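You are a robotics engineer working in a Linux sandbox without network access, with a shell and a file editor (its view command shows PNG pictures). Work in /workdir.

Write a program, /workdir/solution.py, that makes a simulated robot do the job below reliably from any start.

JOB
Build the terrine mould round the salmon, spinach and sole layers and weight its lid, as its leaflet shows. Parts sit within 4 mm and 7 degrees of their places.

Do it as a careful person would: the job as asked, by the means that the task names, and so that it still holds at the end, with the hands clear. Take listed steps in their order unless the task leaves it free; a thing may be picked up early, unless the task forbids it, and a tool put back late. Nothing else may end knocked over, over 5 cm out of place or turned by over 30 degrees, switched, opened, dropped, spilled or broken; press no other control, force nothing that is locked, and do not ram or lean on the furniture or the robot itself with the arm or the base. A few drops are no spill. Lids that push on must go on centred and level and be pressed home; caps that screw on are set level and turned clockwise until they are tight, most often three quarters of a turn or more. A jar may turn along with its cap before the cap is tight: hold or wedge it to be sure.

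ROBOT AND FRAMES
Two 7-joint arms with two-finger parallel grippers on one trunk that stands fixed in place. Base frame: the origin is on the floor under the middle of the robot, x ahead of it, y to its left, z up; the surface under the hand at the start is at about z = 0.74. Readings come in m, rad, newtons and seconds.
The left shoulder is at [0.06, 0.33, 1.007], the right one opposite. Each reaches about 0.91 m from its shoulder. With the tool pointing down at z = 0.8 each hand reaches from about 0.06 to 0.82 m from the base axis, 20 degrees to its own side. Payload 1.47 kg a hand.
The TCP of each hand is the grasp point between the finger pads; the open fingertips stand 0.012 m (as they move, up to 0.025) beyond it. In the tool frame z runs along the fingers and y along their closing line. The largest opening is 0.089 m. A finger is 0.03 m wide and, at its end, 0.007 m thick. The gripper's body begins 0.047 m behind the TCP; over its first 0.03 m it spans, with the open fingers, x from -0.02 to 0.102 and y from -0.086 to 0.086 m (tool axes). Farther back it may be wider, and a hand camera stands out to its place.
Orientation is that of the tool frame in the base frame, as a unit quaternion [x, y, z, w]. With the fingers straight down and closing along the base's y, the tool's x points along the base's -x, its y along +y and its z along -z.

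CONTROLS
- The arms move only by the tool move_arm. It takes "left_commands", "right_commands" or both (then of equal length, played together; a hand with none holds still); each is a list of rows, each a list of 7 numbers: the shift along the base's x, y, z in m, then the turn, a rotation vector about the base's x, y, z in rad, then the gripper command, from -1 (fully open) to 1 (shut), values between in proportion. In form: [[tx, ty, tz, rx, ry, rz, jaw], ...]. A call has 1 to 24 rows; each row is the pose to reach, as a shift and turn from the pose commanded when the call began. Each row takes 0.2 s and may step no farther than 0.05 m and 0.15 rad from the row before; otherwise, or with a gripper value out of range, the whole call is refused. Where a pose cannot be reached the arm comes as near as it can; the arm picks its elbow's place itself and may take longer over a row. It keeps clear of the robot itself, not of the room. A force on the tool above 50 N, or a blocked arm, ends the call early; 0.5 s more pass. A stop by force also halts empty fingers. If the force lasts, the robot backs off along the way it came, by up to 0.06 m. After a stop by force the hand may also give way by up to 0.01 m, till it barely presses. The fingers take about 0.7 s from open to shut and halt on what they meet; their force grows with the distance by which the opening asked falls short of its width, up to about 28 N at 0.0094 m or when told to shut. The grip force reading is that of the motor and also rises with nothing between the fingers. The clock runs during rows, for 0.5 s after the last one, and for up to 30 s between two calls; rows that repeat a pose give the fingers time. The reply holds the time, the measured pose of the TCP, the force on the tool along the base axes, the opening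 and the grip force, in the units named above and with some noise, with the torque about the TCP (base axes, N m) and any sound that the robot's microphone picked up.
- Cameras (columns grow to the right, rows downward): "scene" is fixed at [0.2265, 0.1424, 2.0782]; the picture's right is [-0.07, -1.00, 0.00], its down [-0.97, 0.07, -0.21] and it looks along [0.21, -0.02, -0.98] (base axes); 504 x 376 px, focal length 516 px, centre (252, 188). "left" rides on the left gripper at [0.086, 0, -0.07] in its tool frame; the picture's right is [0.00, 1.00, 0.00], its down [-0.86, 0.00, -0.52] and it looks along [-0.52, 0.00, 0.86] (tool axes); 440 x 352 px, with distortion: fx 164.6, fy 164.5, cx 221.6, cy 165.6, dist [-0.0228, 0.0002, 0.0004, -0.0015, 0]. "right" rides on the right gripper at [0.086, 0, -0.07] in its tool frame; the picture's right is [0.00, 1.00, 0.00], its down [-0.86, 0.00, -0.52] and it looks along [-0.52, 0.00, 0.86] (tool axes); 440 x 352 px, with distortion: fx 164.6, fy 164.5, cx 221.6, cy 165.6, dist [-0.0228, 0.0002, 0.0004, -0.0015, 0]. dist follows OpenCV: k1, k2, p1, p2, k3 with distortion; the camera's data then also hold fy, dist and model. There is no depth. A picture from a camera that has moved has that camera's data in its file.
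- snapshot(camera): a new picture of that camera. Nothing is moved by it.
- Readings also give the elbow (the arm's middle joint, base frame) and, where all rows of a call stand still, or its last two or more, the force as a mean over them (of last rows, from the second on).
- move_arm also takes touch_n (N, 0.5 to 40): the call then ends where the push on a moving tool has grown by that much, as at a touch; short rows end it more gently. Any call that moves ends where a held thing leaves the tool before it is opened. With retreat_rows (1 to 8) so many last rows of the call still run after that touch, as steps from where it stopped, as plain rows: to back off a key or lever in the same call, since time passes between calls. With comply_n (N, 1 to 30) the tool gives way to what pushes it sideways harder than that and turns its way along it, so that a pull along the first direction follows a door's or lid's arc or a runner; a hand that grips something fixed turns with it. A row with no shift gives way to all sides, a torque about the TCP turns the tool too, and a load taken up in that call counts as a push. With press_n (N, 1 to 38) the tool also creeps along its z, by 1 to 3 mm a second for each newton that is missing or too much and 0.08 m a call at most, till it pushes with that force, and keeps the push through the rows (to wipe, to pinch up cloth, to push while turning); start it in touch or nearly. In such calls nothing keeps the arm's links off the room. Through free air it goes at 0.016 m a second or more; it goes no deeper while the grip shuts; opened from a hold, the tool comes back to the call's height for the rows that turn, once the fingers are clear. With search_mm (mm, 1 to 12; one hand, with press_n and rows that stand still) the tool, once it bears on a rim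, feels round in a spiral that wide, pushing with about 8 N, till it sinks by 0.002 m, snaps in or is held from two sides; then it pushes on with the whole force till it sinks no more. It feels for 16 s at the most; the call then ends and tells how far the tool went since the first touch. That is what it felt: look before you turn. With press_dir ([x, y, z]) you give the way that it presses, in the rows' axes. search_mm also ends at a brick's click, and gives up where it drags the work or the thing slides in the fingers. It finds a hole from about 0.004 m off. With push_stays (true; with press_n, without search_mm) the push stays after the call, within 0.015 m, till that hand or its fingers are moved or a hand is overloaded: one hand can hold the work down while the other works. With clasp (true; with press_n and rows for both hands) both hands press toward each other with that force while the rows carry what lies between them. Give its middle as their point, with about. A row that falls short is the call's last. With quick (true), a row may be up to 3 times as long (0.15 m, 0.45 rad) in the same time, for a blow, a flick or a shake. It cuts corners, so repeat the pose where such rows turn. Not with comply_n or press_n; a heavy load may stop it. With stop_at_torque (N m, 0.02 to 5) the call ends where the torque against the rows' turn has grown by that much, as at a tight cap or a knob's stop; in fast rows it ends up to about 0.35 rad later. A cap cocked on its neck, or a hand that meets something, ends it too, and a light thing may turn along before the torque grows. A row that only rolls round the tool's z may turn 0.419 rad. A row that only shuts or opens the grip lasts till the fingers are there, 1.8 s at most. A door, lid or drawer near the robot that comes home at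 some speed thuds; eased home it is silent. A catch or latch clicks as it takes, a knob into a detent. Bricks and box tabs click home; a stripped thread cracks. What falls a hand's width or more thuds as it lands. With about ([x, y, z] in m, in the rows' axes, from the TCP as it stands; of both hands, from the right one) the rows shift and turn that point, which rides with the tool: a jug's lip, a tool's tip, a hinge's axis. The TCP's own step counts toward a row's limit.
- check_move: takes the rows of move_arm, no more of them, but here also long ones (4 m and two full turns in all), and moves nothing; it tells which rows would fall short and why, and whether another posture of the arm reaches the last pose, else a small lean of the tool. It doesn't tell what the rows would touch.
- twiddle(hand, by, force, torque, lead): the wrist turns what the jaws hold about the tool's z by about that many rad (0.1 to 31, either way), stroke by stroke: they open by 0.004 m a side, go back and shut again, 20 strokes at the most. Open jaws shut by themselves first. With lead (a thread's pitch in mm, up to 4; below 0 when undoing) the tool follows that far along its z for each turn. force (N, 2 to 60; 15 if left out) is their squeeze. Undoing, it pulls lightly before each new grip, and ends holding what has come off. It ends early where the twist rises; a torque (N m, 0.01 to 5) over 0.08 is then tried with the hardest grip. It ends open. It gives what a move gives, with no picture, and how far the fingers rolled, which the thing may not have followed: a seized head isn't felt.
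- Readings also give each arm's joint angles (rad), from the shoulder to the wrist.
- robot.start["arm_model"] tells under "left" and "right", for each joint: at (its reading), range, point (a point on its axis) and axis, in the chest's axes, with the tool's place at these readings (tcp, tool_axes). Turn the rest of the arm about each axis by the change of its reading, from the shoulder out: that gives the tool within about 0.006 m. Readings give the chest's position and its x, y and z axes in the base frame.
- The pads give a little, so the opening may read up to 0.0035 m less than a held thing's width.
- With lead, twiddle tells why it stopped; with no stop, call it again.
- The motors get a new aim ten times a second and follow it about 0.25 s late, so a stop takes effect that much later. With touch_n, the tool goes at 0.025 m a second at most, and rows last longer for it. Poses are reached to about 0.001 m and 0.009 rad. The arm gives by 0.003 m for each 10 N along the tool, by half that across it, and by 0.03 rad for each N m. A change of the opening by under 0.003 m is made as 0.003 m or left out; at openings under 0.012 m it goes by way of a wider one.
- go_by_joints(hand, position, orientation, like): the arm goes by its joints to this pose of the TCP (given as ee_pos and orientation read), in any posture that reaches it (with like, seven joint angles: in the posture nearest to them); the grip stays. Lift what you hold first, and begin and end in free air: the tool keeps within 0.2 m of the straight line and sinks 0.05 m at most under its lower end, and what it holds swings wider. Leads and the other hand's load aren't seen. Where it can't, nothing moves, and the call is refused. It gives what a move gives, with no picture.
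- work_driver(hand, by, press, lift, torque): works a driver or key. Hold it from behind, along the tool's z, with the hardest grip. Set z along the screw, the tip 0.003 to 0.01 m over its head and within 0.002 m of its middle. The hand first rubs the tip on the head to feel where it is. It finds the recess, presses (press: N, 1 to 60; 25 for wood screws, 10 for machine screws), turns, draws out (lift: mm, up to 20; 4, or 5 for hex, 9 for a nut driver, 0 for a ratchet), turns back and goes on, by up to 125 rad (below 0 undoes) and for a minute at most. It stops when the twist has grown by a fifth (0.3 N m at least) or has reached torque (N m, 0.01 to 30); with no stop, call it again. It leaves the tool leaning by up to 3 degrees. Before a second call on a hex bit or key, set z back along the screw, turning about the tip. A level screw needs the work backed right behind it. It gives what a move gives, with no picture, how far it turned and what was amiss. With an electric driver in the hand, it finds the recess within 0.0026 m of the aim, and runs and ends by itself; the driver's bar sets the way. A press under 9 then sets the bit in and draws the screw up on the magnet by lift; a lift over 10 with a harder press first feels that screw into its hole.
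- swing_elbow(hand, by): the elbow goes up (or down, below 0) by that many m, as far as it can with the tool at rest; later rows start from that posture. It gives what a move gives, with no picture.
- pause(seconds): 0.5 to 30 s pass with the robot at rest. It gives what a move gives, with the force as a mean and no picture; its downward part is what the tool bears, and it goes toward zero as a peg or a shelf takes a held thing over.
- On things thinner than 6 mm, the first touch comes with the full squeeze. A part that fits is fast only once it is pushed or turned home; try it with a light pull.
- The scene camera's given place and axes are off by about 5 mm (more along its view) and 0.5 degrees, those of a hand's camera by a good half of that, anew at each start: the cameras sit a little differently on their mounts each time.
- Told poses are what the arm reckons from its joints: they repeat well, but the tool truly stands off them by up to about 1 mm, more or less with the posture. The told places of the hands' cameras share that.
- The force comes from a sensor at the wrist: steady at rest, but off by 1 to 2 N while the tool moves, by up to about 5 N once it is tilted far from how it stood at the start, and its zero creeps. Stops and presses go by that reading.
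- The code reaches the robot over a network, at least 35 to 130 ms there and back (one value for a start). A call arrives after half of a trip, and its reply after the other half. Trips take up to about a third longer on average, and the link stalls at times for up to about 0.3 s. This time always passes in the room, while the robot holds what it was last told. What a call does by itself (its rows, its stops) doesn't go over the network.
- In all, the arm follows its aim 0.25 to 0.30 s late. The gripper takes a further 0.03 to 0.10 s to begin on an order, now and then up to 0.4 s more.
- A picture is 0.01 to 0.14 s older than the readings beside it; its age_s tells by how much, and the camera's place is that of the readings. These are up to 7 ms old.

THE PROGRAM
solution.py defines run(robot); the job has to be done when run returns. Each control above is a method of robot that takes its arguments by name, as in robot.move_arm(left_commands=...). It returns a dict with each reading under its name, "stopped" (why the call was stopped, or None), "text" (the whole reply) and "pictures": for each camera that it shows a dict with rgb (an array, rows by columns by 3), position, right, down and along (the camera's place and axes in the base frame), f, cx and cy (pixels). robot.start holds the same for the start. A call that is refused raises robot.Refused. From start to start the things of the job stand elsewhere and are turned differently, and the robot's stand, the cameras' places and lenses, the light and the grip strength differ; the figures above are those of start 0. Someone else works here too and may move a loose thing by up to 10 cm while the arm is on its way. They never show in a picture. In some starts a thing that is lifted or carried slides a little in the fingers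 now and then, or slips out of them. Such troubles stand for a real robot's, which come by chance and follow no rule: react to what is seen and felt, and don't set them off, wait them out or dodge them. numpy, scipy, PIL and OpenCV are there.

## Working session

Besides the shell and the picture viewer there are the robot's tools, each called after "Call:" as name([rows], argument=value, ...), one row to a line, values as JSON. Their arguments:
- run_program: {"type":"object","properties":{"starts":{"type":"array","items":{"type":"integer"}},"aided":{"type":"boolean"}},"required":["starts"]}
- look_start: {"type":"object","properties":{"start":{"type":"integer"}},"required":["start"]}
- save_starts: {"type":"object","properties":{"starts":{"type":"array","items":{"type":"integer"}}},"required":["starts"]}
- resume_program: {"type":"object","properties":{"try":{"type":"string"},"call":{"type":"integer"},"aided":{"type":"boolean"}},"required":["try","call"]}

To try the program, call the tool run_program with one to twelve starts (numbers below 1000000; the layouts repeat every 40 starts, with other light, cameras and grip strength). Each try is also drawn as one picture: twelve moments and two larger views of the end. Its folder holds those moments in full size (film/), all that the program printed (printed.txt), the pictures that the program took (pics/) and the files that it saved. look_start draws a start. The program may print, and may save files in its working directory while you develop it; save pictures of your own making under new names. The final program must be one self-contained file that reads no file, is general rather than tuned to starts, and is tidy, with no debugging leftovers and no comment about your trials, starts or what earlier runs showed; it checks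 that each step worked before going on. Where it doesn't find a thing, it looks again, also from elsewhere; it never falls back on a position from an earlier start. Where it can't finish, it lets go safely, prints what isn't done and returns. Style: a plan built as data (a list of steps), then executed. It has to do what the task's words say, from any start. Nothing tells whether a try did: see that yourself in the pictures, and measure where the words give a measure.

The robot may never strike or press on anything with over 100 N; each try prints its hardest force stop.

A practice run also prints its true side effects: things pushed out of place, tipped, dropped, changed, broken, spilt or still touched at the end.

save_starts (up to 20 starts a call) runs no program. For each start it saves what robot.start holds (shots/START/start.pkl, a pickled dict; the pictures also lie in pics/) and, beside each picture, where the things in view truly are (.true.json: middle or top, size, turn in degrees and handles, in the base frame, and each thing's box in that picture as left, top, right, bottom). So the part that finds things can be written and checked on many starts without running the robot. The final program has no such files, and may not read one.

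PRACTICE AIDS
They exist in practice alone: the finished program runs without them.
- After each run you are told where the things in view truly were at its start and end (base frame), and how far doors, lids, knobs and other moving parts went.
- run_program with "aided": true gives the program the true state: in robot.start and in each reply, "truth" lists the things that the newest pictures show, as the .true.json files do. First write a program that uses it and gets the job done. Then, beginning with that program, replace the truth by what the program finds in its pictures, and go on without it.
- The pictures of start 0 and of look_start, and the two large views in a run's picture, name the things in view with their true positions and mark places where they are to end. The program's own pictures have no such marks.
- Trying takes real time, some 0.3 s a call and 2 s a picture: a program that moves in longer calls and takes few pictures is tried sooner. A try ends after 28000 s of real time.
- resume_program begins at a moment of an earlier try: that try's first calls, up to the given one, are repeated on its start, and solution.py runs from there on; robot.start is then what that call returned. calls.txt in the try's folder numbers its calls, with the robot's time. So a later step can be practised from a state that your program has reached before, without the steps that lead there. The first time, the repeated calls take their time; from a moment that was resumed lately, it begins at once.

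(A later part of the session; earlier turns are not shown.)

Call:
run_program(starts=[200,201,202,203,204,205,206,207,208,209])

```text
start 200: the program ran to its end; ended at 703 s after 403 calls; force stops 0; side effects: none; picture: runs/027_start200/film.png
truly, at the start (base frame, m): mould base middle [0.581, 0.084, 0.749], turned -94.0 degrees; long wall middle [0.608, 0.348, 0.785], turned -102.0 degrees; end wall middle [0.57, 0.402, 0.785], turned -102.0 degrees; wall clamp middle [0.429, 0.221, 0.757], turned -28.0 degrees; long wall middle [0.655, 0.339, 0.785], turned -102.0 degrees; end wall middle [0.552, 0.314, 0.785], turned -102.0 degrees; wall clamp middle [0.493, 0.288, 0.761], turned 179.0 degrees; salmon layer middle [0.553, -0.154, 0.752], turned -82.0 degrees; spinach layer middle [0.63, -0.143, 0.752], turned -82.0 degrees; sole layer middle [0.475, -0.166, 0.752], turned -82.0 degrees; press lid middle [0.445, 0.064, 0.759], turned -83.0 degrees; press weight middle [0.689, 0.167, 0.755], turned -133.0 degrees; press weight middle [0.702, 0.099, 0.755], turned 13.0 degrees; draining rack middle [0.585, 0.353, 0.75], turned -102.0 degrees; fillet tray middle [0.553, -0.154, 0.744], turned -82.0 degrees; wire rack middle [0.456, 0.59, 0.755], turned -90.0 degrees
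truly, at the end (base frame, m): mould base middle [0.581, 0.084, 0.749], turned -94.0 degrees; long wall middle [0.552, 0.085, 0.785], turned 86.0 degrees; end wall middle [0.577, 0.009, 0.785], turned 176.0 degrees; wall clamp middle [0.577, 0.009, 0.817], turned 87.0 degrees; long wall middle [0.61, 0.082, 0.785], turned -94.0 degrees; end wall middle [0.587, 0.158, 0.785], turned 176.0 degrees; wall clamp middle [0.587, 0.158, 0.817], turned 86.0 degrees; press lid middle [0.582, 0.083, 0.827], turned -93.0 degrees; press weight middle [0.58, 0.046, 0.833], turned -62.0 degrees; press weight middle [0.584, 0.12, 0.833], turned -73.0 degrees; wire rack middle [0.456, 0.59, 0.755], turned -90.0 degrees; draining rack middle [0.584, 0.353, 0.75], turned -102.0 degrees; drip plate middle [0.616, 0.595, 0.757], turned -90.0 degrees; press ram middle [0.611, -0.628, 0.789], turned -90.0 degrees; spirit burner middle [0.506, 0.737, 0.758], turned -90.0 degrees; fillet tray middle [0.553, -0.154, 0.744], turned -82.0 degrees
The mould is built.

start 201: the program ran to its end; ended at 698 s after 404 calls; force stops 0; side effects: none; picture: runs/027_start201/film.png
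truly, at the start (base frame, m): mould base middle [0.623, -0.115, 0.749], turned -101.0 degrees; long wall middle [0.543, 0.127, 0.785], turned -92.0 degrees; end wall middle [0.497, 0.174, 0.785], turned -92.0 degrees; wall clamp middle [0.453, -0.021, 0.757], turned -99.0 degrees; long wall middle [0.591, 0.126, 0.785], turned -92.0 degrees; end wall middle [0.494, 0.084, 0.785], turned -92.0 degrees; wall clamp middle [0.373, -0.043, 0.757], turned -9.0 degrees; salmon layer middle [0.624, -0.372, 0.752], turned -89.0 degrees; spinach layer middle [0.702, -0.371, 0.752], turned -89.0 degrees; sole layer middle [0.546, -0.374, 0.752], turned -89.0 degrees; press lid middle [0.461, -0.15, 0.759], turned -21.0 degrees; press weight middle [0.704, 0.193, 0.755], turned 85.0 degrees; press weight middle [0.672, 0.063, 0.755], turned 33.0 degrees; fillet tray middle [0.624, -0.372, 0.744], turned -89.0 degrees; draining rack middle [0.519, 0.128, 0.75], turned -92.0 degrees; fish terrine leaflet middle [0.868, -0.192, 0.873], turned -89.0 degrees
truly, at the end (base frame, m): mould base middle [0.623, -0.115, 0.749], turned -101.0 degrees; long wall middle [0.594, -0.11, 0.785], turned 79.0 degrees; end wall middle [0.609, -0.189, 0.785], turned 170.0 degrees; wall clamp middle [0.636, -0.043, 0.817], turned 79.0 degrees; long wall middle [0.651, -0.121, 0.785], turned -101.0 degrees; end wall middle [0.636, -0.042, 0.785], turned -11.0 degrees; wall clamp middle [0.609, -0.189, 0.817], turned 79.0 degrees; press lid middle [0.623, -0.114, 0.827], turned 79.0 degrees; press weight middle [0.631, -0.078, 0.833], turned -34.0 degrees; press weight middle [0.617, -0.151, 0.833], turned -38.0 degrees; wood chip cup middle [0.424, 0.537, 0.75], turned -90.0 degrees; wire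 rack middle [0.456, 0.39, 0.755], turned -90.0 degrees; spirit burner middle [0.506, 0.537, 0.758], turned -90.0 degrees; drip plate middle [0.616, 0.395, 0.757], turned -90.0 degrees; fillet tray middle [0.624, -0.372, 0.744], turned -89.0 degrees; smoker stand middle [0.636, 0.635, 0.777], turned -90.0 degrees
The mould is built.

start 202: the program ran to its end; ended at 718 s after 403 calls; force stops 0; side effects: none; picture: runs/027_start202/film.png
truly, at the start (base frame, m): mould base middle [0.693, -0.087, 0.749], turned -177.0 degrees; long wall middle [0.612, 0.12, 0.785], turned -109.0 degrees; end wall middle [0.582, 0.178, 0.785], turned -109.0 degrees; wall clamp middle [0.801, 0.161, 0.757], turned -155.0 degrees; long wall middle [0.657, 0.104, 0.785], turned -109.0 degrees; end wall middle [0.552, 0.093, 0.785], turned -109.0 degrees; wall clamp middle [0.496, 0.071, 0.761], turned -34.0 degrees; salmon layer middle [0.627, -0.349, 0.752], turned -90.0 degrees; spinach layer middle [0.705, -0.35, 0.752], turned -90.0 degrees; sole layer middle [0.549, -0.349, 0.752], turned -90.0 degrees; press lid middle [0.514, -0.123, 0.759], turned -76.0 degrees; press weight middle [0.816, -0.302, 0.755], turned -177.0 degrees; press weight middle [0.756, -0.21, 0.755], turned 66.0 degrees; draining rack middle [0.589, 0.128, 0.75], turned -109.0 degrees; fillet tray middle [0.627, -0.349, 0.744], turned -90.0 degrees; wire rack middle [0.556, 0.39, 0.755], turned -90.0 degrees
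truly, at the end (base frame, m): mould base middle [0.693, -0.087, 0.749], turned -177.0 degrees; long wall middle [0.694, -0.116, 0.785], turned -177.0 degrees; end wall middle [0.618, -0.091, 0.785], turned 94.0 degrees; wall clamp middle [0.618, -0.091, 0.817], turned -177.0 degrees; long wall middle [0.691, -0.058, 0.785], turned -177.0 degrees; end wall middle [0.767, -0.083, 0.785], turned -88.0 degrees; wall clamp middle [0.767, -0.084, 0.817], turned -177.0 degrees; sole layer middle [0.693, -0.086, 0.8], turned 4.0 degrees; press lid middle [0.692, -0.087, 0.827], turned 3.0 degrees; press weight middle [0.73, -0.085, 0.833], turned 141.0 degrees; press weight middle [0.656, -0.09, 0.833], turned -171.0 degrees; wood chip cup middle [0.524, 0.537, 0.75], turned -90.0 degrees; wire rack middle [0.556, 0.39, 0.755], turned -90.0 degrees; spirit burner middle [0.606, 0.537, 0.758], turned -90.0 degrees; sardine middle [0.533, 0.673, 0.752], turned -90.0 degrees; fillet tray middle [0.627, -0.349, 0.744], turned -90.0 degrees
The mould is built.

start 203: the program ran to its end; ended at 773 s after 423 calls; force stops 0; side effects: none; picture: runs/027_start203/film.png
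truly, at the start (base frame, m): mould base middle [0.538, 0.089, 0.749], turned -90.0 degrees; long wall middle [0.52, 0.315, 0.785], turned -90.0 degrees; end wall middle [0.472, 0.36, 0.785], turned -90.0 degrees; wall clamp middle [0.737, 0.327, 0.757], turned 13.0 degrees; long wall middle [0.568, 0.315, 0.785], turned -90.0 degrees; end wall middle [0.472, 0.27, 0.785], turned -90.0 degrees; wall clamp middle [0.469, 0.452, 0.757], turned -132.0 degrees; salmon layer middle [0.481, -0.156, 0.752], turned -94.0 degrees; spinach layer middle [0.559, -0.161, 0.752], turned -94.0 degrees; sole layer middle [0.403, -0.151, 0.752], turned -94.0 degrees; press lid middle [0.397, 0.14, 0.759], turned -25.0 degrees; press weight middle [0.65, 0.004, 0.755], turned 4.0 degrees; press weight middle [0.676, -0.105, 0.755], turned 41.0 degrees; draining rack middle [0.496, 0.315, 0.75], turned -90.0 degrees; fillet tray middle [0.481, -0.156, 0.744], turned -94.0 degrees; fish terrine leaflet middle [0.829, 0.022, 0.873], turned -86.0 degrees
truly, at the end (base frame, m): mould base middle [0.538, 0.089, 0.749], turned -90.0 degrees; long wall middle [0.509, 0.088, 0.785], turned 90.0 degrees; end wall middle [0.539, 0.015, 0.785], turned -180.0 degrees; wall clamp middle [0.539, 0.014, 0.817], turned 90.0 degrees; long wall middle [0.567, 0.089, 0.785], turned -90.0 degrees; end wall middle [0.538, 0.163, 0.785], turned 1.0 degrees; wall clamp middle [0.538, 0.163, 0.817], turned -90.0 degrees; press lid middle [0.538, 0.089, 0.827], turned -90.0 degrees; press weight middle [0.539, 0.126, 0.833], turned 102.0 degrees; press weight middle [0.538, 0.052, 0.833], turned 132.0 degrees; wire rack middle [0.406, 0.59, 0.755], turned -90.0 degrees; draining rack middle [0.496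, 0.315, 0.75], turned -90.0 degrees; drip plate middle [0.566, 0.595, 0.757], turned -90.0 degrees; press ram middle [0.561, -0.628, 0.789], turned -90.0 degrees; wood chip cup middle [0.374, 0.737, 0.75], turned -90.0 degrees; spirit burner middle [0.456, 0.737, 0.758], turned -90.0 degrees
Once more: the end wall is not where it was
The mould is built.

start 204: the program ran to its end; ended at 761 s after 432 calls; force stops 0; side effects: none; picture: runs/027_start204/film.png
truly, at the start (base frame, m): mould base middle [0.661, -0.092, 0.749], turned 92.0 degrees; long wall middle [0.634, 0.171, 0.785], turned -96.0 degrees; end wall middle [0.591, 0.22, 0.785], turned -96.0 degrees; wall clamp middle [0.445, -0.012, 0.757], turned -105.0 degrees; long wall middle [0.682, 0.166, 0.785], turned -96.0 degrees; end wall middle [0.582, 0.131, 0.785], turned -96.0 degrees; wall clamp middle [0.457, 0.137, 0.757], turned 138.0 degrees; salmon layer middle [0.609, -0.322, 0.752], turned -89.0 degrees; spinach layer middle [0.687, -0.321, 0.752], turned -89.0 degrees; sole layer middle [0.531, -0.323, 0.752], turned -89.0 degrees; press lid middle [0.793, 0.032, 0.759], turned 88.0 degrees; press weight middle [0.799, -0.318, 0.755], turned -85.0 degrees; press weight middle [0.54, -0.023, 0.755], turned -25.0 degrees; draining rack middle [0.61, 0.173, 0.75], turned -96.0 degrees; fillet tray middle [0.609, -0.322, 0.744], turned -89.0 degrees; wire rack middle [0.506, 0.44, 0.755], turned -90.0 degrees
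truly, at the end (base frame, m): mould base middle [0.661, -0.092, 0.749], turned 92.0 degrees; long wall middle [0.69, -0.091, 0.785], turned -88.0 degrees; end wall middle [0.658, -0.018, 0.785], turned -178.0 degrees; wall clamp middle [0.658, -0.018, 0.817], turned -88.0 degrees; long wall middle [0.632, -0.093, 0.785], turned 92.0 degrees; end wall middle [0.664, -0.166, 0.785], turned -178.0 degrees; wall clamp middle [0.664, -0.167, 0.817], turned 92.0 degrees; press lid middle [0.661, -0.092, 0.827], turned 91.0 degrees; press weight middle [0.66, -0.055, 0.833], turned 164.0 degrees; press weight middle [0.662, -0.13, 0.833], turned -105.0 degrees; wire rack middle [0.506, 0.44, 0.755], turned -90.0 degrees; wood chip cup middle [0.474, 0.587, 0.75], turned -90.0 degrees; spirit burner middle [0.556, 0.587, 0.758], turned -90.0 degrees; fillet tray middle [0.609, -0.322, 0.744], turned -89.0 degrees; drip plate middle [0.666, 0.445, 0.757], turned -90.0 degrees
Once more: the right arm was stopped: stopped in row 7 (right hand): the held thing left the tool; the commanded pose is now the measured one
The mould is built.

start 205: the program ran to its end; ended at 694 s after 398 calls; force stops 0; side effects: none; picture: runs/027_start205/film.png
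truly, at the start (base frame, m): mould base middle [0.462, -0.117, 0.749], turned -127.0 degrees; long wall middle [0.47, 0.115, 0.785], turned -90.0 degrees; end wall middle [0.422, 0.16, 0.785], turned -90.0 degrees; wall clamp middle [0.6, 0.102, 0.757], turned 178.0 degrees; long wall middle [0.518, 0.115, 0.785], turned -90.0 degrees; end wall middle [0.422, 0.07, 0.785], turned -90.0 degrees; wall clamp middle [0.297, 0.092, 0.757], turned 38.0 degrees; salmon layer middle [0.423, -0.364, 0.752], turned -94.0 degrees; spinach layer middle [0.5, -0.37, 0.752], turned -94.0 degrees; sole layer middle [0.345, -0.358, 0.752], turned -94.0 degrees; press lid middle [0.314, -0.115, 0.759], turned 91.0 degrees; press weight middle [0.614, -0.068, 0.755], turned -117.0 degrees; press weight middle [0.619, -0.162, 0.755], turned -25.0 degrees; draining rack middle [0.446, 0.115, 0.75], turned -90.0 degrees; fish terrine leaflet middle [0.798, -0.035, 0.873], turned -82.0 degrees; fillet tray middle [0.423, -0.364, 0.744], turned -94.0 degrees
truly, at the end (base frame, m): mould base middle [0.462, -0.117, 0.749], turned -127.0 degrees; long wall middle [0.439, -0.1, 0.785], turned 53.0 degrees; end wall middle [0.417, -0.177, 0.785], turned 143.0 degrees; wall clamp middle [0.418, -0.177, 0.817], turned 53.0 degrees; long wall middle [0.485, -0.135, 0.785], turned -127.0 degrees; end wall middle [0.507, -0.058, 0.785], turned 143.0 degrees; wall clamp middle [0.507, -0.058, 0.817], turned 53.0 degrees; press lid middle [0.462, -0.118, 0.827], turned -127.0 degrees; press weight middle [0.485, -0.088, 0.833], turned 116.0 degrees; press weight middle [0.44, -0.149, 0.833], turned 162.0 degrees; spirit burner middle [0.406, 0.537, 0.758], turned -90.0 degrees; wood chip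 cup middle [0.324, 0.537, 0.75], turned -90.0 degrees; wire rack middle [0.356, 0.39, 0.755], turned -90.0 degrees; fillet tray middle [0.423, -0.364, 0.744], turned -94.0 degrees; drip plate middle [0.516, 0.395, 0.757], turned -90.0 degrees; sardine middle [0.333, 0.673, 0.752], turned -90.0 degrees
The mould is built.

start 206: the program ran to its end; ended at 739 s after 406 calls; force stops 0; side effects: none; picture: runs/027_start206/film.png
truly, at the start (base frame, m): mould base middle [0.577, -0.014, 0.749], turned -91.0 degrees; long wall middle [0.52, 0.215, 0.785], turned -90.0 degrees; end wall middle [0.472, 0.26, 0.785], turned -90.0 degrees; wall clamp middle [0.343, 0.205, 0.757], turned -140.0 degrees; long wall middle [0.568, 0.215, 0.785], turned -90.0 degrees; end wall middle [0.472, 0.17, 0.785], turned -90.0 degrees; wall clamp middle [0.423, 0.059, 0.757], turned -126.0 degrees; salmon layer middle [0.497, -0.273, 0.752], turned -87.0 degrees; spinach layer middle [0.575, -0.268, 0.752], turned -87.0 degrees; sole layer middle [0.419, -0.277, 0.752], turned -87.0 degrees; press lid middle [0.43, -0.083, 0.759], turned -10.0 degrees; press weight middle [0.667, 0.242, 0.755], turned -98.0 degrees; press weight middle [0.669, -0.246, 0.755], turned -16.0 degrees; draining rack middle [0.496, 0.215, 0.75], turned -90.0 degrees; fillet tray middle [0.497, -0.273, 0.744], turned -87.0 degrees; drip plate middle [0.566, 0.495, 0.757], turned -90.0 degrees
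truly, at the end (base frame, m): mould base middle [0.576, -0.014, 0.749], turned -91.0 degrees; long wall middle [0.547, -0.013, 0.785], turned 89.0 degrees; end wall middle [0.575, -0.089, 0.785], turned 179.0 degrees; wall clamp middle [0.578, 0.06, 0.817], turned 89.0 degrees; long wall middle [0.606, -0.015, 0.785], turned 89.0 degrees; end wall middle [0.578, 0.061, 0.785], turned -2.0 degrees; wall clamp middle [0.575, -0.088, 0.817], turned -92.0 degrees; press lid middle [0.577, -0.014, 0.827], turned -91.0 degrees; press weight middle [0.577, -0.052, 0.833], turned -25.0 degrees; press weight middle [0.578, 0.023, 0.833], turned 104.0 degrees; wire rack middle [0.406, 0.49, 0.755], turned -90.0 degrees; drip plate middle [0.566, 0.495, 0.757], turned -90.0 degrees; fillet tray middle [0.497, -0.273, 0.744], turned -87.0 degrees; draining rack middle [0.496, 0.215, 0.75], turned -90.0 degrees; press ram middle [0.561, -0.728, 0.789], turned -90.0 degrees; smoker stand middle [0.586, 0.735, 0.777], turned -90.0 degrees
The mould is built.

start 207: the program ran to its end; ended at 701 s after 404 calls; force stops 0; side effects: none; picture: runs/027_start207/film.png
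truly, at the start (base frame, m): mould base middle [0.641, -0.118, 0.749], turned -102.0 degrees; long wall middle [0.62, 0.115, 0.785], turned -90.0 degrees; end wall middle [0.572, 0.16, 0.785], turned -90.0 degrees; wall clamp middle [0.453, 0.219, 0.757], turned -53.0 degrees; long wall middle [0.668, 0.115, 0.785], turned -90.0 degrees; end wall middle [0.572, 0.07, 0.785], turned -90.0 degrees; wall clamp middle [0.465, 0.002, 0.757], turned -173.0 degrees; salmon layer middle [0.599, -0.36, 0.752], turned -90.0 degrees; spinach layer middle [0.677, -0.359, 0.752], turned -90.0 degrees; sole layer middle [0.521, -0.36, 0.752], turned -90.0 degrees; press lid middle [0.481, -0.148, 0.759], turned -179.0 degrees; press weight middle [0.76, -0.174, 0.755], turned -2.0 degrees; press weight middle [0.777, -0.073, 0.755], turned -160.0 degrees; draining rack middle [0.596, 0.115, 0.75], turned -90.0 degrees; wire rack middle [0.506, 0.39, 0.755], turned -90.0 degrees; fillet tray middle [0.599, -0.36, 0.744], turned -90.0 degrees
truly, at the end (base frame, m): mould base middle [0.641, -0.118, 0.749], turned -102.0 degrees; long wall middle [0.67, -0.124, 0.785], turned -102.0 degrees; end wall middle [0.657, -0.045, 0.785], turned 168.0 degrees; wall clamp middle [0.656, -0.045, 0.817], turned 78.0 degrees; long wall middle [0.613, -0.112, 0.785], turned 78.0 degrees; end wall middle [0.626, -0.191, 0.785], turned 168.0 degrees; wall clamp middle [0.627, -0.191, 0.817], turned -102.0 degrees; sole layer middle [0.641, -0.118, 0.8], turned -101.0 degrees; press lid middle [0.642, -0.117, 0.827], turned -102.0 degrees; press weight middle [0.65, -0.081, 0.833], turned 76.0 degrees; press weight middle [0.634, -0.155, 0.833], turned -82.0 degrees; wood chip cup middle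 [0.474, 0.537, 0.75], turned -90.0 degrees; wire rack middle [0.506, 0.39, 0.755], turned -90.0 degrees; spirit burner middle [0.556, 0.537, 0.758], turned -90.0 degrees; sardine middle [0.483, 0.673, 0.752], turned -90.0 degrees; fillet tray middle [0.599, -0.36, 0.744], turned -90.0 degrees
The mould is built.

start 208: the program ran to its end; ended at 717 s after 432 calls; force stops 0; side effects: none; picture: runs/027_start208/film.png
truly, at the start (base frame, m): mould base middle [0.618, -0.016, 0.749], turned 88.0 degrees; long wall middle [0.648, 0.251, 0.785], turned -87.0 degrees; end wall middle [0.598, 0.294, 0.785], turned -87.0 degrees; wall clamp middle [0.459, 0.143, 0.757], turned -132.0 degrees; long wall middle [0.696, 0.254, 0.785], turned -87.0 degrees; end wall middle [0.602, 0.204, 0.785], turned -87.0 degrees; wall clamp middle [0.741, 0.081, 0.757], turned 157.0 degrees; salmon layer middle [0.558, -0.275, 0.752], turned -86.0 degrees; spinach layer middle [0.636, -0.27, 0.752], turned -86.0 degrees; sole layer middle [0.48, -0.28, 0.752], turned -86.0 degrees; press lid middle [0.474, -0.088, 0.759], turned -110.0 degrees; press weight middle [0.76, -0.015, 0.755], turned 80.0 degrees; press weight middle [0.473, 0.035, 0.755], turned -53.0 degrees; fillet tray middle [0.558, -0.275, 0.744], turned -86.0 degrees; draining rack middle [0.624, 0.25, 0.75], turned -87.0 degrees; wire rack middle [0.506, 0.49, 0.755], turned -90.0 degrees
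truly, at the end (base frame, m): mould base middle [0.618, -0.016, 0.749], turned 88.0 degrees; long wall middle [0.589, -0.015, 0.785], turned 88.0 degrees; end wall middle [0.616, -0.091, 0.785], turned 178.0 degrees; wall clamp middle [0.615, -0.091, 0.817], turned -92.0 degrees; long wall middle [0.647, -0.018, 0.785], turned -92.0 degrees; end wall middle [0.621, 0.058, 0.785], turned 177.0 degrees; wall clamp middle [0.622, 0.058, 0.817], turned 88.0 degrees; press lid middle [0.618, -0.017, 0.827], turned -92.0 degrees; press weight middle [0.619, 0.019, 0.833], turned 175.0 degrees; press weight middle [0.617, -0.055, 0.833], turned -2.0 degrees; wire rack middle [0.506, 0.49, 0.755], turned -90.0 degrees; fillet tray middle [0.558, -0.275, 0.744], turned -86.0 degrees; drip plate middle [0.666, 0.495, 0.757], turned -90.0 degrees; draining rack middle [0.624, 0.25, 0.75], turned -87.0 degrees
The mould is built.

start 209: the program ran to its end; ended at 709 s after 403 calls; force stops 0; side effects: none; picture: runs/027_start209/film.png
truly, at the start (base frame, m): mould base middle [0.586, 0.025, 0.749], turned -90.0 degrees; long wall middle [0.541, 0.297, 0.785], turned -82.0 degrees; end wall middle [0.488, 0.335, 0.785], turned -82.0 degrees; wall clamp middle [0.711, 0.149, 0.757], turned 38.0 degrees; long wall middle [0.589, 0.303, 0.785], turned -82.0 degrees; end wall middle [0.5, 0.245, 0.785], turned -82.0 degrees; wall clamp middle [0.426, 0.12, 0.757], turned -148.0 degrees; salmon layer middle [0.545, -0.194, 0.752], turned -92.0 degrees; spinach layer middle [0.623, -0.196, 0.752], turned -92.0 degrees; sole layer middle [0.467, -0.192, 0.752], turned -92.0 degrees; press lid middle [0.445, -0.009, 0.759], turned 36.0 degrees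; press weight middle [0.706, 0.055, 0.755], turned 165.0 degrees; press weight middle [0.759, -0.214, 0.755], turned -99.0 degrees; fillet tray middle [0.545, -0.194, 0.744], turned -92.0 degrees; draining rack middle [0.518, 0.293, 0.75], turned -82.0 degrees; strainer basket middle [0.731, -0.634, 0.781], turned -90.0 degrees
truly, at the end (base frame, m): mould base middle [0.586, 0.025, 0.749], turned -90.0 degrees; long wall middle [0.557, 0.025, 0.785], turned 90.0 degrees; end wall middle [0.587, -0.05, 0.785], turned -180.0 degrees; wall clamp middle [0.586, -0.05, 0.817], turned 90.0 degrees; long wall middle [0.615, 0.025, 0.785], turned -90.0 degrees; end wall middle [0.586, 0.099, 0.785], turned 180.0 degrees; wall clamp middle [0.585, 0.1, 0.817], turned -90.0 degrees; press lid middle [0.587, 0.025, 0.827], turned 90.0 degrees; press weight middle [0.587, 0.063, 0.833], turned 60.0 degrees; press weight middle [0.587, -0.013, 0.833], turned -166.0 degrees; wire rack middle [0.456, 0.54, 0.755], turned -90.0 degrees; draining rack middle [0.518, 0.293, 0.75], turned -82.0 degrees; drip plate middle [0.616, 0.545, 0.757], turned -90.0 degrees; spirit burner middle [0.506, 0.687, 0.758], turned -90.0 degrees; press ram middle [0.611, -0.678, 0.789], turned -90.0 degrees; fillet tray middle [0.545, -0.194, 0.744], turned -92.0 degrees
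The mould is built.
```

Call:
run_program(starts=[210,211,212,213,214,215,216,217,218,219])

```text
start 210: the program ran to its end; ended at 676 s after 393 calls; force stops 0; side effects: none; picture: runs/028_start210/film.png
truly, at the start (base frame, m): mould base middle [0.525, 0.016, 0.749], turned -75.0 degrees; long wall middle [0.528, 0.281, 0.785], turned -102.0 degrees; end wall middle [0.491, 0.335, 0.785], turned -102.0 degrees; wall clamp middle [0.382, 0.137, 0.757], turned -88.0 degrees; long wall middle [0.575, 0.271, 0.785], turned -102.0 degrees; end wall middle [0.472, 0.247, 0.785], turned -102.0 degrees; wall clamp middle [0.348, 0.248, 0.757], turned -156.0 degrees; salmon layer middle [0.452, -0.221, 0.752], turned -90.0 degrees; spinach layer middle [0.53, -0.22, 0.752], turned -90.0 degrees; sole layer middle [0.374, -0.221, 0.752], turned -90.0 degrees; press lid middle [0.381, 0.018, 0.759], turned 90.0 degrees; press weight middle [0.657, 0.253, 0.755], turned -171.0 degrees; press weight middle [0.671, -0.069, 0.755], turned 77.0 degrees; fillet tray middle [0.452, -0.221, 0.744], turned -90.0 degrees; draining rack middle [0.505, 0.286, 0.75], turned -102.0 degrees
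truly, at the end (base frame, m): mould base middle [0.525, 0.016, 0.749], turned -75.0 degrees; long wall middle [0.497, 0.009, 0.785], turned 105.0 degrees; end wall middle [0.544, -0.056, 0.785], turned -165.0 degrees; wall clamp middle [0.544, -0.056, 0.817], turned 105.0 degrees; long wall middle [0.553, 0.023, 0.785], turned -75.0 degrees; end wall middle [0.507, 0.089, 0.785], turned -166.0 degrees; wall clamp middle [0.506, 0.088, 0.817], turned -75.0 degrees; press lid middle [0.525, 0.016, 0.827], turned 105.0 degrees; press weight middle [0.534, -0.019, 0.833], turned -82.0 degrees; press weight middle [0.515, 0.053, 0.833], turned -171.0 degrees; wire rack middle [0.406, 0.54, 0.755], turned -90.0 degrees; drip plate middle [0.566, 0.545, 0.757], turned -90.0 degrees; draining rack middle [0.505, 0.286, 0.75], turned -102.0 degrees; fillet tray middle [0.452, -0.221, 0.744], turned -90.0 degrees; press ram middle [0.561, -0.678, 0.789], turned -90.0 degrees; strainer basket middle [0.681, -0.634, 0.781], turned -90.0 degrees
The mould is built.

start 211: the program ran to its end; ended at 718 s after 404 calls; force stops 0; side effects: none; picture: runs/028_start211/film.png
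truly, at the start (base frame, m): mould base middle [0.572, -0.118, 0.749], turned -81.0 degrees; long wall middle [0.57, 0.115, 0.785], turned -90.0 degrees; end wall middle [0.522, 0.16, 0.785], turned -90.0 degrees; wall clamp middle [0.402, 0.2, 0.757], turned -44.0 degrees; long wall middle [0.618, 0.115, 0.785], turned -90.0 degrees; end wall middle [0.522, 0.07, 0.785], turned -90.0 degrees; wall clamp middle [0.414, 0.054, 0.757], turned 114.0 degrees; salmon layer middle [0.57, -0.371, 0.752], turned -89.0 degrees; spinach layer middle [0.648, -0.369, 0.752], turned -89.0 degrees; sole layer middle [0.492, -0.373, 0.752], turned -89.0 degrees; press lid middle [0.418, -0.087, 0.759], turned 105.0 degrees; press weight middle [0.697, -0.095, 0.755], turned -141.0 degrees; press weight middle [0.706, 0.049, 0.755], turned 69.0 degrees; fillet tray middle [0.57, -0.371, 0.744], turned -89.0 degrees; draining rack middle [0.546, 0.115, 0.75], turned -90.0 degrees; wire rack middle [0.456, 0.39, 0.755], turned -90.0 degrees
truly, at the end (base frame, m): mould base middle [0.572, -0.118, 0.749], turned -81.0 degrees; long wall middle [0.6, -0.114, 0.785], turned -81.0 degrees; end wall middle [0.583, -0.192, 0.785], turned -171.0 degrees; wall clamp middle [0.561, -0.045, 0.817], turned 99.0 degrees; long wall middle [0.543, -0.123, 0.785], turned 99.0 degrees; end wall middle [0.56, -0.045, 0.785], turned -171.0 degrees; wall clamp middle [0.583, -0.192, 0.817], turned -81.0 degrees; press lid middle [0.572, -0.118, 0.827], turned 99.0 degrees; press weight middle [0.578, -0.155, 0.833], turned -19.0 degrees; press weight middle [0.566, -0.081, 0.833], turned -26.0 degrees; wood chip cup middle [0.424, 0.537, 0.75], turned -90.0 degrees; wire rack middle [0.456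, 0.39, 0.755], turned -90.0 degrees; spirit burner middle [0.506, 0.537, 0.758], turned -90.0 degrees; fillet tray middle [0.57, -0.371, 0.744], turned -89.0 degrees; drip plate middle [0.616, 0.395, 0.757], turned -90.0 degrees; smoker stand middle [0.636, 0.635, 0.777], turned -90.0 degrees
The mould is built.

start 212: the program ran to its end; ended at 692 s after 403 calls; force stops 0; side effects: none; picture: runs/028_start212/film.png
truly, at the start (base frame, m): mould base middle [0.635, -0.092, 0.749], turned 92.0 degrees; long wall middle [0.594, 0.186, 0.785], turned -112.0 degrees; end wall middle [0.566, 0.246, 0.785], turned -112.0 degrees; wall clamp middle [0.464, 0.28, 0.757], turned -35.0 degrees; long wall middle [0.638, 0.168, 0.785], turned -112.0 degrees; end wall middle [0.532, 0.163, 0.785], turned -112.0 degrees; wall clamp middle [0.472, 0.122, 0.761], turned -51.0 degrees; salmon layer middle [0.628, -0.322, 0.752], turned -93.0 degrees; spinach layer middle [0.706, -0.325, 0.752], turned -93.0 degrees; sole layer middle [0.55, -0.318, 0.752], turned -93.0 degrees; press lid middle [0.505, -0.028, 0.759], turned -103.0 degrees; press weight middle [0.76, 0.01, 0.755], turned 17.0 degrees; press weight middle [0.769, -0.107, 0.755], turned -162.0 degrees; fillet tray middle [0.628, -0.322, 0.744], turned -93.0 degrees; draining rack middle [0.572, 0.195, 0.75], turned -112.0 degrees; wire rack middle [0.506, 0.44, 0.755], turned -90.0 degrees
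truly, at the end (base frame, m): mould base middle [0.635, -0.092, 0.749], turned 92.0 degrees; long wall middle [0.664, -0.09, 0.785], turned -88.0 degrees; end wall middle [0.633, -0.017, 0.785], turned -177.0 degrees; wall clamp middle [0.632, -0.017, 0.817], turned 92.0 degrees; long wall middle [0.606, -0.093, 0.785], turned 92.0 degrees; end wall middle [0.638, -0.166, 0.785], turned 3.0 degrees; wall clamp middle [0.639, -0.166, 0.817], turned -87.0 degrees; press lid middle [0.636, -0.092, 0.827], turned -88.0 degrees; press weight middle [0.635, -0.054, 0.833], turned -49.0 degrees; press weight middle [0.638, -0.13, 0.833], turned -92.0 degrees; wire rack middle [0.506, 0.44, 0.755], turned -90.0 degrees; drip plate middle [0.666, 0.445, 0.757], turned -90.0 degrees; fillet tray middle [0.628, -0.322, 0.744], turned -93.0 degrees; draining rack middle [0.572, 0.195, 0.75], turned -112.0 degrees
The mould is built.

start 213: the program ran to its end; ended at 691 s after 403 calls; force stops 0; side effects: none; picture: runs/028_start213/film.png
truly, at the start (base frame, m): mould base middle [0.618, -0.041, 0.749], turned -91.0 degrees; long wall middle [0.572, 0.238, 0.785], turned -77.0 degrees; end wall middle [0.515, 0.271, 0.785], turned -77.0 degrees; wall clamp middle [0.767, 0.246, 0.757], turned 47.0 degrees; long wall middle [0.618, 0.249, 0.785], turned -77.0 degrees; end wall middle [0.535, 0.183, 0.785], turned -77.0 degrees; wall clamp middle [0.465, 0.071, 0.757], turned 68.0 degrees; salmon layer middle [0.559, -0.27, 0.752], turned -95.0 degrees; spinach layer middle [0.637, -0.277, 0.752], turned -95.0 degrees; sole layer middle [0.481, -0.263, 0.752], turned -95.0 degrees; press lid middle [0.496, -0.067, 0.759], turned 104.0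 degrees; press weight middle [0.762, 0.053, 0.755], turned -38.0 degrees; press weight middle [0.763, -0.188, 0.755], turned -82.0 degrees; draining rack middle [0.548, 0.232, 0.75], turned -77.0 degrees; fillet tray middle [0.559, -0.27, 0.744], turned -95.0 degrees; wire rack middle [0.506, 0.49, 0.755], turned -90.0 degrees
truly, at the end (base frame, m): mould base middle [0.618, -0.041, 0.749], turned -91.0 degrees; long wall middle [0.589, -0.041, 0.785], turned 89.0 degrees; end wall middle [0.619, 0.033, 0.785], turned 180.0 degrees; wall clamp middle [0.618, 0.033, 0.817], turned 90.0 degrees; long wall middle [0.647, -0.041, 0.785], turned 89.0 degrees; end wall middle [0.616, -0.115, 0.785], turned 179.0 degrees; wall clamp middle [0.617, -0.116, 0.817], turned 89.0 degrees; press lid middle [0.618, -0.042, 0.827], turned 89.0 degrees; press weight middle [0.617, -0.079, 0.833], turned -129.0 degrees; press weight middle [0.618, -0.004, 0.833], turned -142.0 degrees; wire rack middle [0.506, 0.49, 0.755], turned -90.0 degrees; wood chip cup middle [0.474, 0.637, 0.75], turned -90.0 degrees; spirit burner middle [0.556, 0.637, 0.758], turned -90.0 degrees; fillet tray middle [0.559, -0.27, 0.744], turned -95.0 degrees; draining rack middle [0.548, 0.232, 0.75], turned -77.0 degrees; drip plate middle [0.666, 0.495, 0.757], turned -90.0 degrees
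The mould is built.

start 214: the program ran to its end; ended at 846 s after 469 calls; force stops 0; side effects: none; picture: runs/028_start214/film.png
truly, at the start (base frame, m): mould base middle [0.634, 0.008, 0.749], turned 169.0 degrees; long wall middle [0.62, 0.215, 0.785], turned -90.0 degrees; end wall middle [0.572, 0.26, 0.785], turned -90.0 degrees; wall clamp middle [0.76, 0.183, 0.757], turned -100.0 degrees; long wall middle [0.668, 0.215, 0.785], turned -90.0 degrees; end wall middle [0.572, 0.17, 0.785], turned -90.0 degrees; wall clamp middle [0.439, 0.193, 0.757], turned 115.0 degrees; salmon layer middle [0.632, -0.277, 0.752], turned -91.0 degrees; spinach layer middle [0.71, -0.278, 0.752], turned -91.0 degrees; sole layer middle [0.554, -0.276, 0.752], turned -91.0 degrees; press lid middle [0.457, 0.015, 0.759], turned 83.0 degrees; press weight middle [0.539, -0.133, 0.755], turned 124.0 degrees; press weight middle [0.728, -0.123, 0.755], turned -36.0 degrees; fillet tray middle [0.632, -0.277, 0.744], turned -91.0 degrees; draining rack middle [0.596, 0.215, 0.75], turned -90.0 degrees; wire rack middle [0.506, 0.49, 0.755], turned -90.0 degrees
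truly, at the end (base frame, m): mould base middle [0.634, 0.008, 0.749], turned 169.0 degrees; long wall middle [0.628, -0.021, 0.785], turned 169.0 degrees; end wall middle [0.561, 0.022, 0.785], turned -100.0 degrees; wall clamp middle [0.56, 0.021, 0.817], turned -11.0 degrees; long wall middle [0.639, 0.036, 0.785], turned 169.0 degrees; end wall middle [0.707, -0.006, 0.785], turned -100.0 degrees; wall clamp middle [0.706, -0.006, 0.817], turned 170.0 degrees; press lid middle [0.633, 0.008, 0.827], turned 170.0 degrees; press weight middle [0.597, 0.015, 0.833], turned -105.0 degrees; press weight middle [0.669, 0.001, 0.833], turned -84.0 degrees; wire rack middle [0.506, 0.49, 0.755], turned -90.0 degrees; wood chip cup middle [0.474, 0.637, 0.75], turned -90.0 degrees; spirit burner middle [0.556, 0.637, 0.758], turned -90.0 degrees; drip plate middle [0.666, 0.495, 0.757], turned -90.0 degrees; fillet tray middle [0.632, -0.277, 0.744], turned -91.0 degrees; draining rack middle [0.596, 0.215, 0.75], turned -90.0 degrees
Once more: the spinach layer is not where it was
The mould is built.

start 215: the program ran to its end; ended at 685 s after 398 calls; force stops 0; side effects: none; picture: runs/028_start215/film.png
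truly, at the start (base frame, m): mould base middle [0.619, -0.017, 0.749], turned -116.0 degrees; long wall middle [0.62, 0.215, 0.785], turned -90.0 degrees; end wall middle [0.572, 0.26, 0.785], turned -90.0 degrees; wall clamp middle [0.464, 0.32, 0.757], turned 130.0 degrees; long wall middle [0.668, 0.215, 0.785], turned -90.0 degrees; end wall middle [0.572, 0.17, 0.785], turned -90.0 degrees; wall clamp middle [0.742, 0.194, 0.757], turned -118.0 degrees; salmon layer middle [0.616, -0.267, 0.752], turned -94.0 degrees; spinach layer middle [0.694, -0.273, 0.752], turned -94.0 degrees; sole layer middle [0.539, -0.262, 0.752], turned -94.0 degrees; press lid middle [0.471, -0.018, 0.759], turned -93.0 degrees; press weight middle [0.762, 0.053, 0.755], turned -64.0 degrees; press weight middle [0.755, 0.283, 0.755], turned -152.0 degrees; fillet tray middle [0.616, -0.267, 0.744], turned -94.0 degrees; draining rack middle [0.596, 0.215, 0.75], turned -90.0 degrees; wire rack middle [0.506, 0.49, 0.755], turned -90.0 degrees
truly, at the end (base frame, m): mould base middle [0.619, -0.017, 0.749], turned -116.0 degrees; long wall middle [0.593, -0.004, 0.785], turned 63.0 degrees; end wall middle [0.586, -0.085, 0.785], turned 154.0 degrees; wall clamp middle [0.652, 0.049, 0.817], turned -117.0 degrees; long wall middle [0.645, -0.03, 0.785], turned 64.0 degrees; end wall middle [0.652, 0.05, 0.785], turned 154.0 degrees; wall clamp middle [0.585, -0.084, 0.817], turned -117.0 degrees; press lid middle [0.619, -0.017, 0.827], turned 64.0 degrees; press weight middle [0.602, -0.051, 0.833], turned -172.0 degrees; press weight middle [0.635, 0.016, 0.833], turned 55.0 degrees; wire rack middle [0.506, 0.49, 0.755], turned -90.0 degrees; wood chip cup middle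 [0.474, 0.637, 0.75], turned -90.0 degrees; spirit burner middle [0.556, 0.637, 0.758], turned -90.0 degrees; drip plate middle [0.666, 0.495, 0.757], turned -90.0 degrees; fillet tray middle [0.616, -0.267, 0.744], turned -94.0 degrees; draining rack middle [0.596, 0.215, 0.75], turned -90.0 degrees
The mould is built.

start 216: the program ran to its end; ended at 983 s after 525 calls; force stops 0; side effects: none; picture: runs/028_start216/film.png
truly, at the start (base frame, m): mould base middle [0.644, -0.089, 0.749], turned -91.0 degrees; long wall middle [0.631, 0.156, 0.785], turned -84.0 degrees; end wall middle [0.579, 0.196, 0.785], turned -84.0 degrees; wall clamp middle [0.557, 0.302, 0.757], turned 132.0 degrees; long wall middle [0.679, 0.161, 0.785], turned -84.0 degrees; end wall middle [0.588, 0.107, 0.785], turned -84.0 degrees; wall clamp middle [0.454, 0.234, 0.757], turned 39.0 degrees; salmon layer middle [0.568, -0.322, 0.752], turned -91.0 degrees; spinach layer middle [0.646, -0.323, 0.752], turned -91.0 degrees; sole layer middle [0.49, -0.321, 0.752], turned -91.0 degrees; press lid middle [0.474, -0.052, 0.759], turned -122.0 degrees; press weight middle [0.744, -0.294, 0.755], turned -8.0 degrees; press weight middle [0.764, -0.087, 0.755], turned 77.0 degrees; draining rack middle [0.608, 0.154, 0.75], turned -84.0 degrees; fillet tray middle [0.568, -0.322, 0.744], turned -91.0 degrees; wire rack middle [0.506, 0.44, 0.755], turned -90.0 degrees
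truly, at the end (base frame, m): mould base middle [0.644, -0.089, 0.749], turned -91.0 degrees; long wall middle [0.673, -0.089, 0.785], turned -91.0 degrees; end wall middle [0.646, -0.014, 0.785], turned 178.0 degrees; wall clamp middle [0.646, -0.014, 0.817], turned -91.0 degrees; long wall middle [0.615, -0.088, 0.785], turned -91.0 degrees; end wall middle [0.643, -0.162, 0.785], turned -1.0 degrees; wall clamp middle [0.643, -0.163, 0.817], turned 89.0 degrees; sole layer middle [0.644, -0.089, 0.8], turned -90.0 degrees; press lid middle [0.645, -0.088, 0.827], turned -92.0 degrees; press weight middle [0.646, -0.051, 0.833], turned 110.0 degrees; press weight middle [0.644, -0.126, 0.833], turned -8.0 degrees; wire rack middle [0.506, 0.44, 0.755], turned -90.0 degrees; fillet tray middle [0.568, -0.322, 0.744], turned -91.0 degrees; drip plate middle [0.666, 0.445, 0.757], turned -90.0 degrees
Once more: the right arm was stopped: stopped in row 4 (right hand): the held thing left the tool; the commanded pose is now the measured one
Once more: the long wall is not in the fingers
Once more: the right arm was stopped: stopped in row 5 (right hand): the held thing left the tool; the commanded pose is now the measured one
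Once more: the end wall has slid to the fingertips
The mould is built.

start 217: the program ran to its end; ended at 696 s after 399 calls; force stops 0; side effects: none; picture: runs/028_start217/film.png
truly, at the start (base frame, m): mould base middle [0.569, 0.024, 0.749], turned -92.0 degrees; long wall middle [0.52, 0.265, 0.785], turned -90.0 degrees; end wall middle [0.472, 0.31, 0.785], turned -90.0 degrees; wall clamp middle [0.344, 0.376, 0.757], turned 81.0 degrees; long wall middle [0.568, 0.265, 0.785], turned -90.0 degrees; end wall middle [0.472, 0.22, 0.785], turned -90.0 degrees; wall clamp middle [0.691, 0.318, 0.757], turned -131.0 degrees; salmon layer middle [0.46, -0.211, 0.752], turned -99.0 degrees; spinach layer middle [0.537, -0.224, 0.752], turned -99.0 degrees; sole layer middle [0.383, -0.199, 0.752], turned -99.0 degrees; press lid middle [0.41, -0.006, 0.759], turned 48.0 degrees; press weight middle [0.672, -0.038, 0.755], turned 130.0 degrees; press weight middle [0.67, 0.22, 0.755], turned -107.0 degrees; draining rack middle [0.496, 0.265, 0.75], turned -90.0 degrees; fillet tray middle [0.46, -0.211, 0.744], turned -99.0 degrees; wire rack middle [0.406, 0.54, 0.755], turned -90.0 degrees
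truly, at the end (base frame, m): mould base middle [0.569, 0.024, 0.749], turned -92.0 degrees; long wall middle [0.54, 0.025, 0.785], turned 88.0 degrees; end wall middle [0.567, -0.051, 0.785], turned 178.0 degrees; wall clamp middle [0.566, -0.05, 0.817], turned 88.0 degrees; long wall middle [0.598, 0.023, 0.785], turned -92.0 degrees; end wall middle [0.572, 0.099, 0.785], turned 178.0 degrees; wall clamp middle [0.572, 0.098, 0.817], turned 88.0 degrees; press lid middle [0.569, 0.024, 0.827], turned 88.0 degrees; press weight middle [0.568, -0.013, 0.833], turned 45.0 degrees; press weight middle [0.571, 0.062, 0.833], turned 116.0 degrees; wire rack middle [0.406, 0.54, 0.755], turned -90.0 degrees; drip plate middle [0.566, 0.545, 0.757], turned -90.0 degrees; spirit burner middle [0.456, 0.687, 0.758], turned -90.0 degrees; draining rack middle [0.496, 0.265, 0.75], turned -90.0 degrees; fillet tray middle [0.46, -0.211, 0.744], turned -99.0 degrees; press ram middle [0.561, -0.678, 0.789], turned -90.0 degrees
The mould is built.

start 218: the program ran to its end; ended at 738 s after 427 calls; force stops 0; side effects: none; picture: runs/028_start218/film.png
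truly, at the start (base frame, m): mould base middle [0.611, 0.029, 0.749], turned -95.0 degrees; long wall middle [0.584, 0.303, 0.785], turned -105.0 degrees; end wall middle [0.549, 0.36, 0.785], turned -105.0 degrees; wall clamp middle [0.47, 0.139, 0.757], turned -45.0 degrees; long wall middle [0.63, 0.291, 0.785], turned -105.0 degrees; end wall middle [0.525, 0.273, 0.785], turned -105.0 degrees; wall clamp middle [0.411, 0.272, 0.757], turned 179.0 degrees; salmon layer middle [0.52, -0.218, 0.752], turned -91.0 degrees; spinach layer middle [0.598, -0.22, 0.752], turned -91.0 degrees; sole layer middle [0.442, -0.216, 0.752], turned -91.0 degrees; press lid middle [0.449, 0.0, 0.759], turned -1.0 degrees; press weight middle [0.704, -0.179, 0.755], turned -113.0 degrees; press weight middle [0.736, 0.144, 0.755], turned -171.0 degrees; fillet tray middle [0.52, -0.218, 0.744], turned -91.0 degrees; draining rack middle [0.56, 0.31, 0.75], turned -105.0 degrees
truly, at the end (base frame, m): mould base middle [0.611, 0.029, 0.749], turned -95.0 degrees; long wall middle [0.582, 0.031, 0.785], turned 85.0 degrees; end wall middle [0.603, -0.045, 0.785], turned 175.0 degrees; wall clamp middle [0.617, 0.103, 0.817], turned 85.0 degrees; long wall middle [0.64, 0.026, 0.785], turned -95.0 degrees; end wall middle [0.618, 0.103, 0.785], turned 175.0 degrees; wall clamp middle [0.605, -0.045, 0.817], turned -95.0 degrees; press lid middle [0.611, 0.028, 0.827], turned 85.0 degrees; press weight middle [0.608, -0.008, 0.833], turned 159.0 degrees; press weight middle [0.614, 0.066, 0.833], turned 55.0 degrees; wire rack middle [0.456, 0.54, 0.755], turned -90.0 degrees; draining rack middle [0.56, 0.31, 0.75], turned -105.0 degrees; drip plate middle [0.616, 0.545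, 0.757], turned -90.0 degrees; spirit burner middle [0.506, 0.687, 0.758], turned -90.0 degrees; fillet tray middle [0.52, -0.218, 0.744], turned -91.0 degrees; press ram middle [0.611, -0.678, 0.789], turned -90.0 degrees
The mould is built.

start 219: the program ran to its end; ended at 760 s after 450 calls; force stops 0; side effects: none; picture: runs/028_start219/film.png
truly, at the start (base frame, m): mould base middle [0.586, 0.075, 0.749], turned -90.0 degrees; long wall middle [0.653, 0.347, 0.785], turned -88.0 degrees; end wall middle [0.604, 0.391, 0.785], turned -88.0 degrees; wall clamp middle [0.423, 0.359, 0.757], turned -33.0 degrees; long wall middle [0.701, 0.349, 0.785], turned -88.0 degrees; end wall middle [0.606, 0.301, 0.785], turned -88.0 degrees; wall clamp middle [0.49, 0.142, 0.757], turned -21.0 degrees; salmon layer middle [0.62, -0.177, 0.752], turned -93.0 degrees; spinach layer middle [0.698, -0.18, 0.752], turned -93.0 degrees; sole layer middle [0.542, -0.173, 0.752], turned -93.0 degrees; press lid middle [0.42, 0.109, 0.759], turned -81.0 degrees; press weight middle [0.72, 0.096, 0.755], turned 139.0 degrees; press weight middle [0.693, -0.037, 0.755], turned -112.0 degrees; fillet tray middle [0.62, -0.177, 0.744], turned -93.0 degrees; draining rack middle [0.629, 0.347, 0.75], turned -88.0 degrees
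truly, at the end (base frame, m): mould base middle [0.586, 0.075, 0.749], turned -90.0 degrees; long wall middle [0.557, 0.075, 0.785], turned 90.0 degrees; end wall middle [0.587, 0.001, 0.785], turned -180.0 degrees; wall clamp middle [0.586, 0.0, 0.817], turned 90.0 degrees; long wall middle [0.615, 0.075, 0.785], turned -90.0 degrees; end wall middle [0.586, 0.15, 0.785], turned 180.0 degrees; wall clamp middle [0.586, 0.15, 0.817], turned 90.0 degrees; press lid middle [0.586, 0.075, 0.827], turned -90.0 degrees; press weight middle [0.586, 0.113, 0.833], turned 56.0 degrees; press weight middle [0.586, 0.038, 0.833], turned 158.0 degrees; wire rack middle [0.456, 0.59, 0.755], turned -90.0 degrees; drip plate middle [0.616, 0.595, 0.757], turned -90.0 degrees; wood chip cup middle [0.424, 0.737, 0.75], turned -90.0 degrees; press ram middle [0.611, -0.628, 0.789], turned -90.0 degrees; draining rack middle [0.629, 0.347, 0.75], turned -88.0 degrees; spirit burner middle [0.506, 0.737, 0.758], turned -90.0 degrees
Once more: the spinach layer is not where it was
The mould is built.
```

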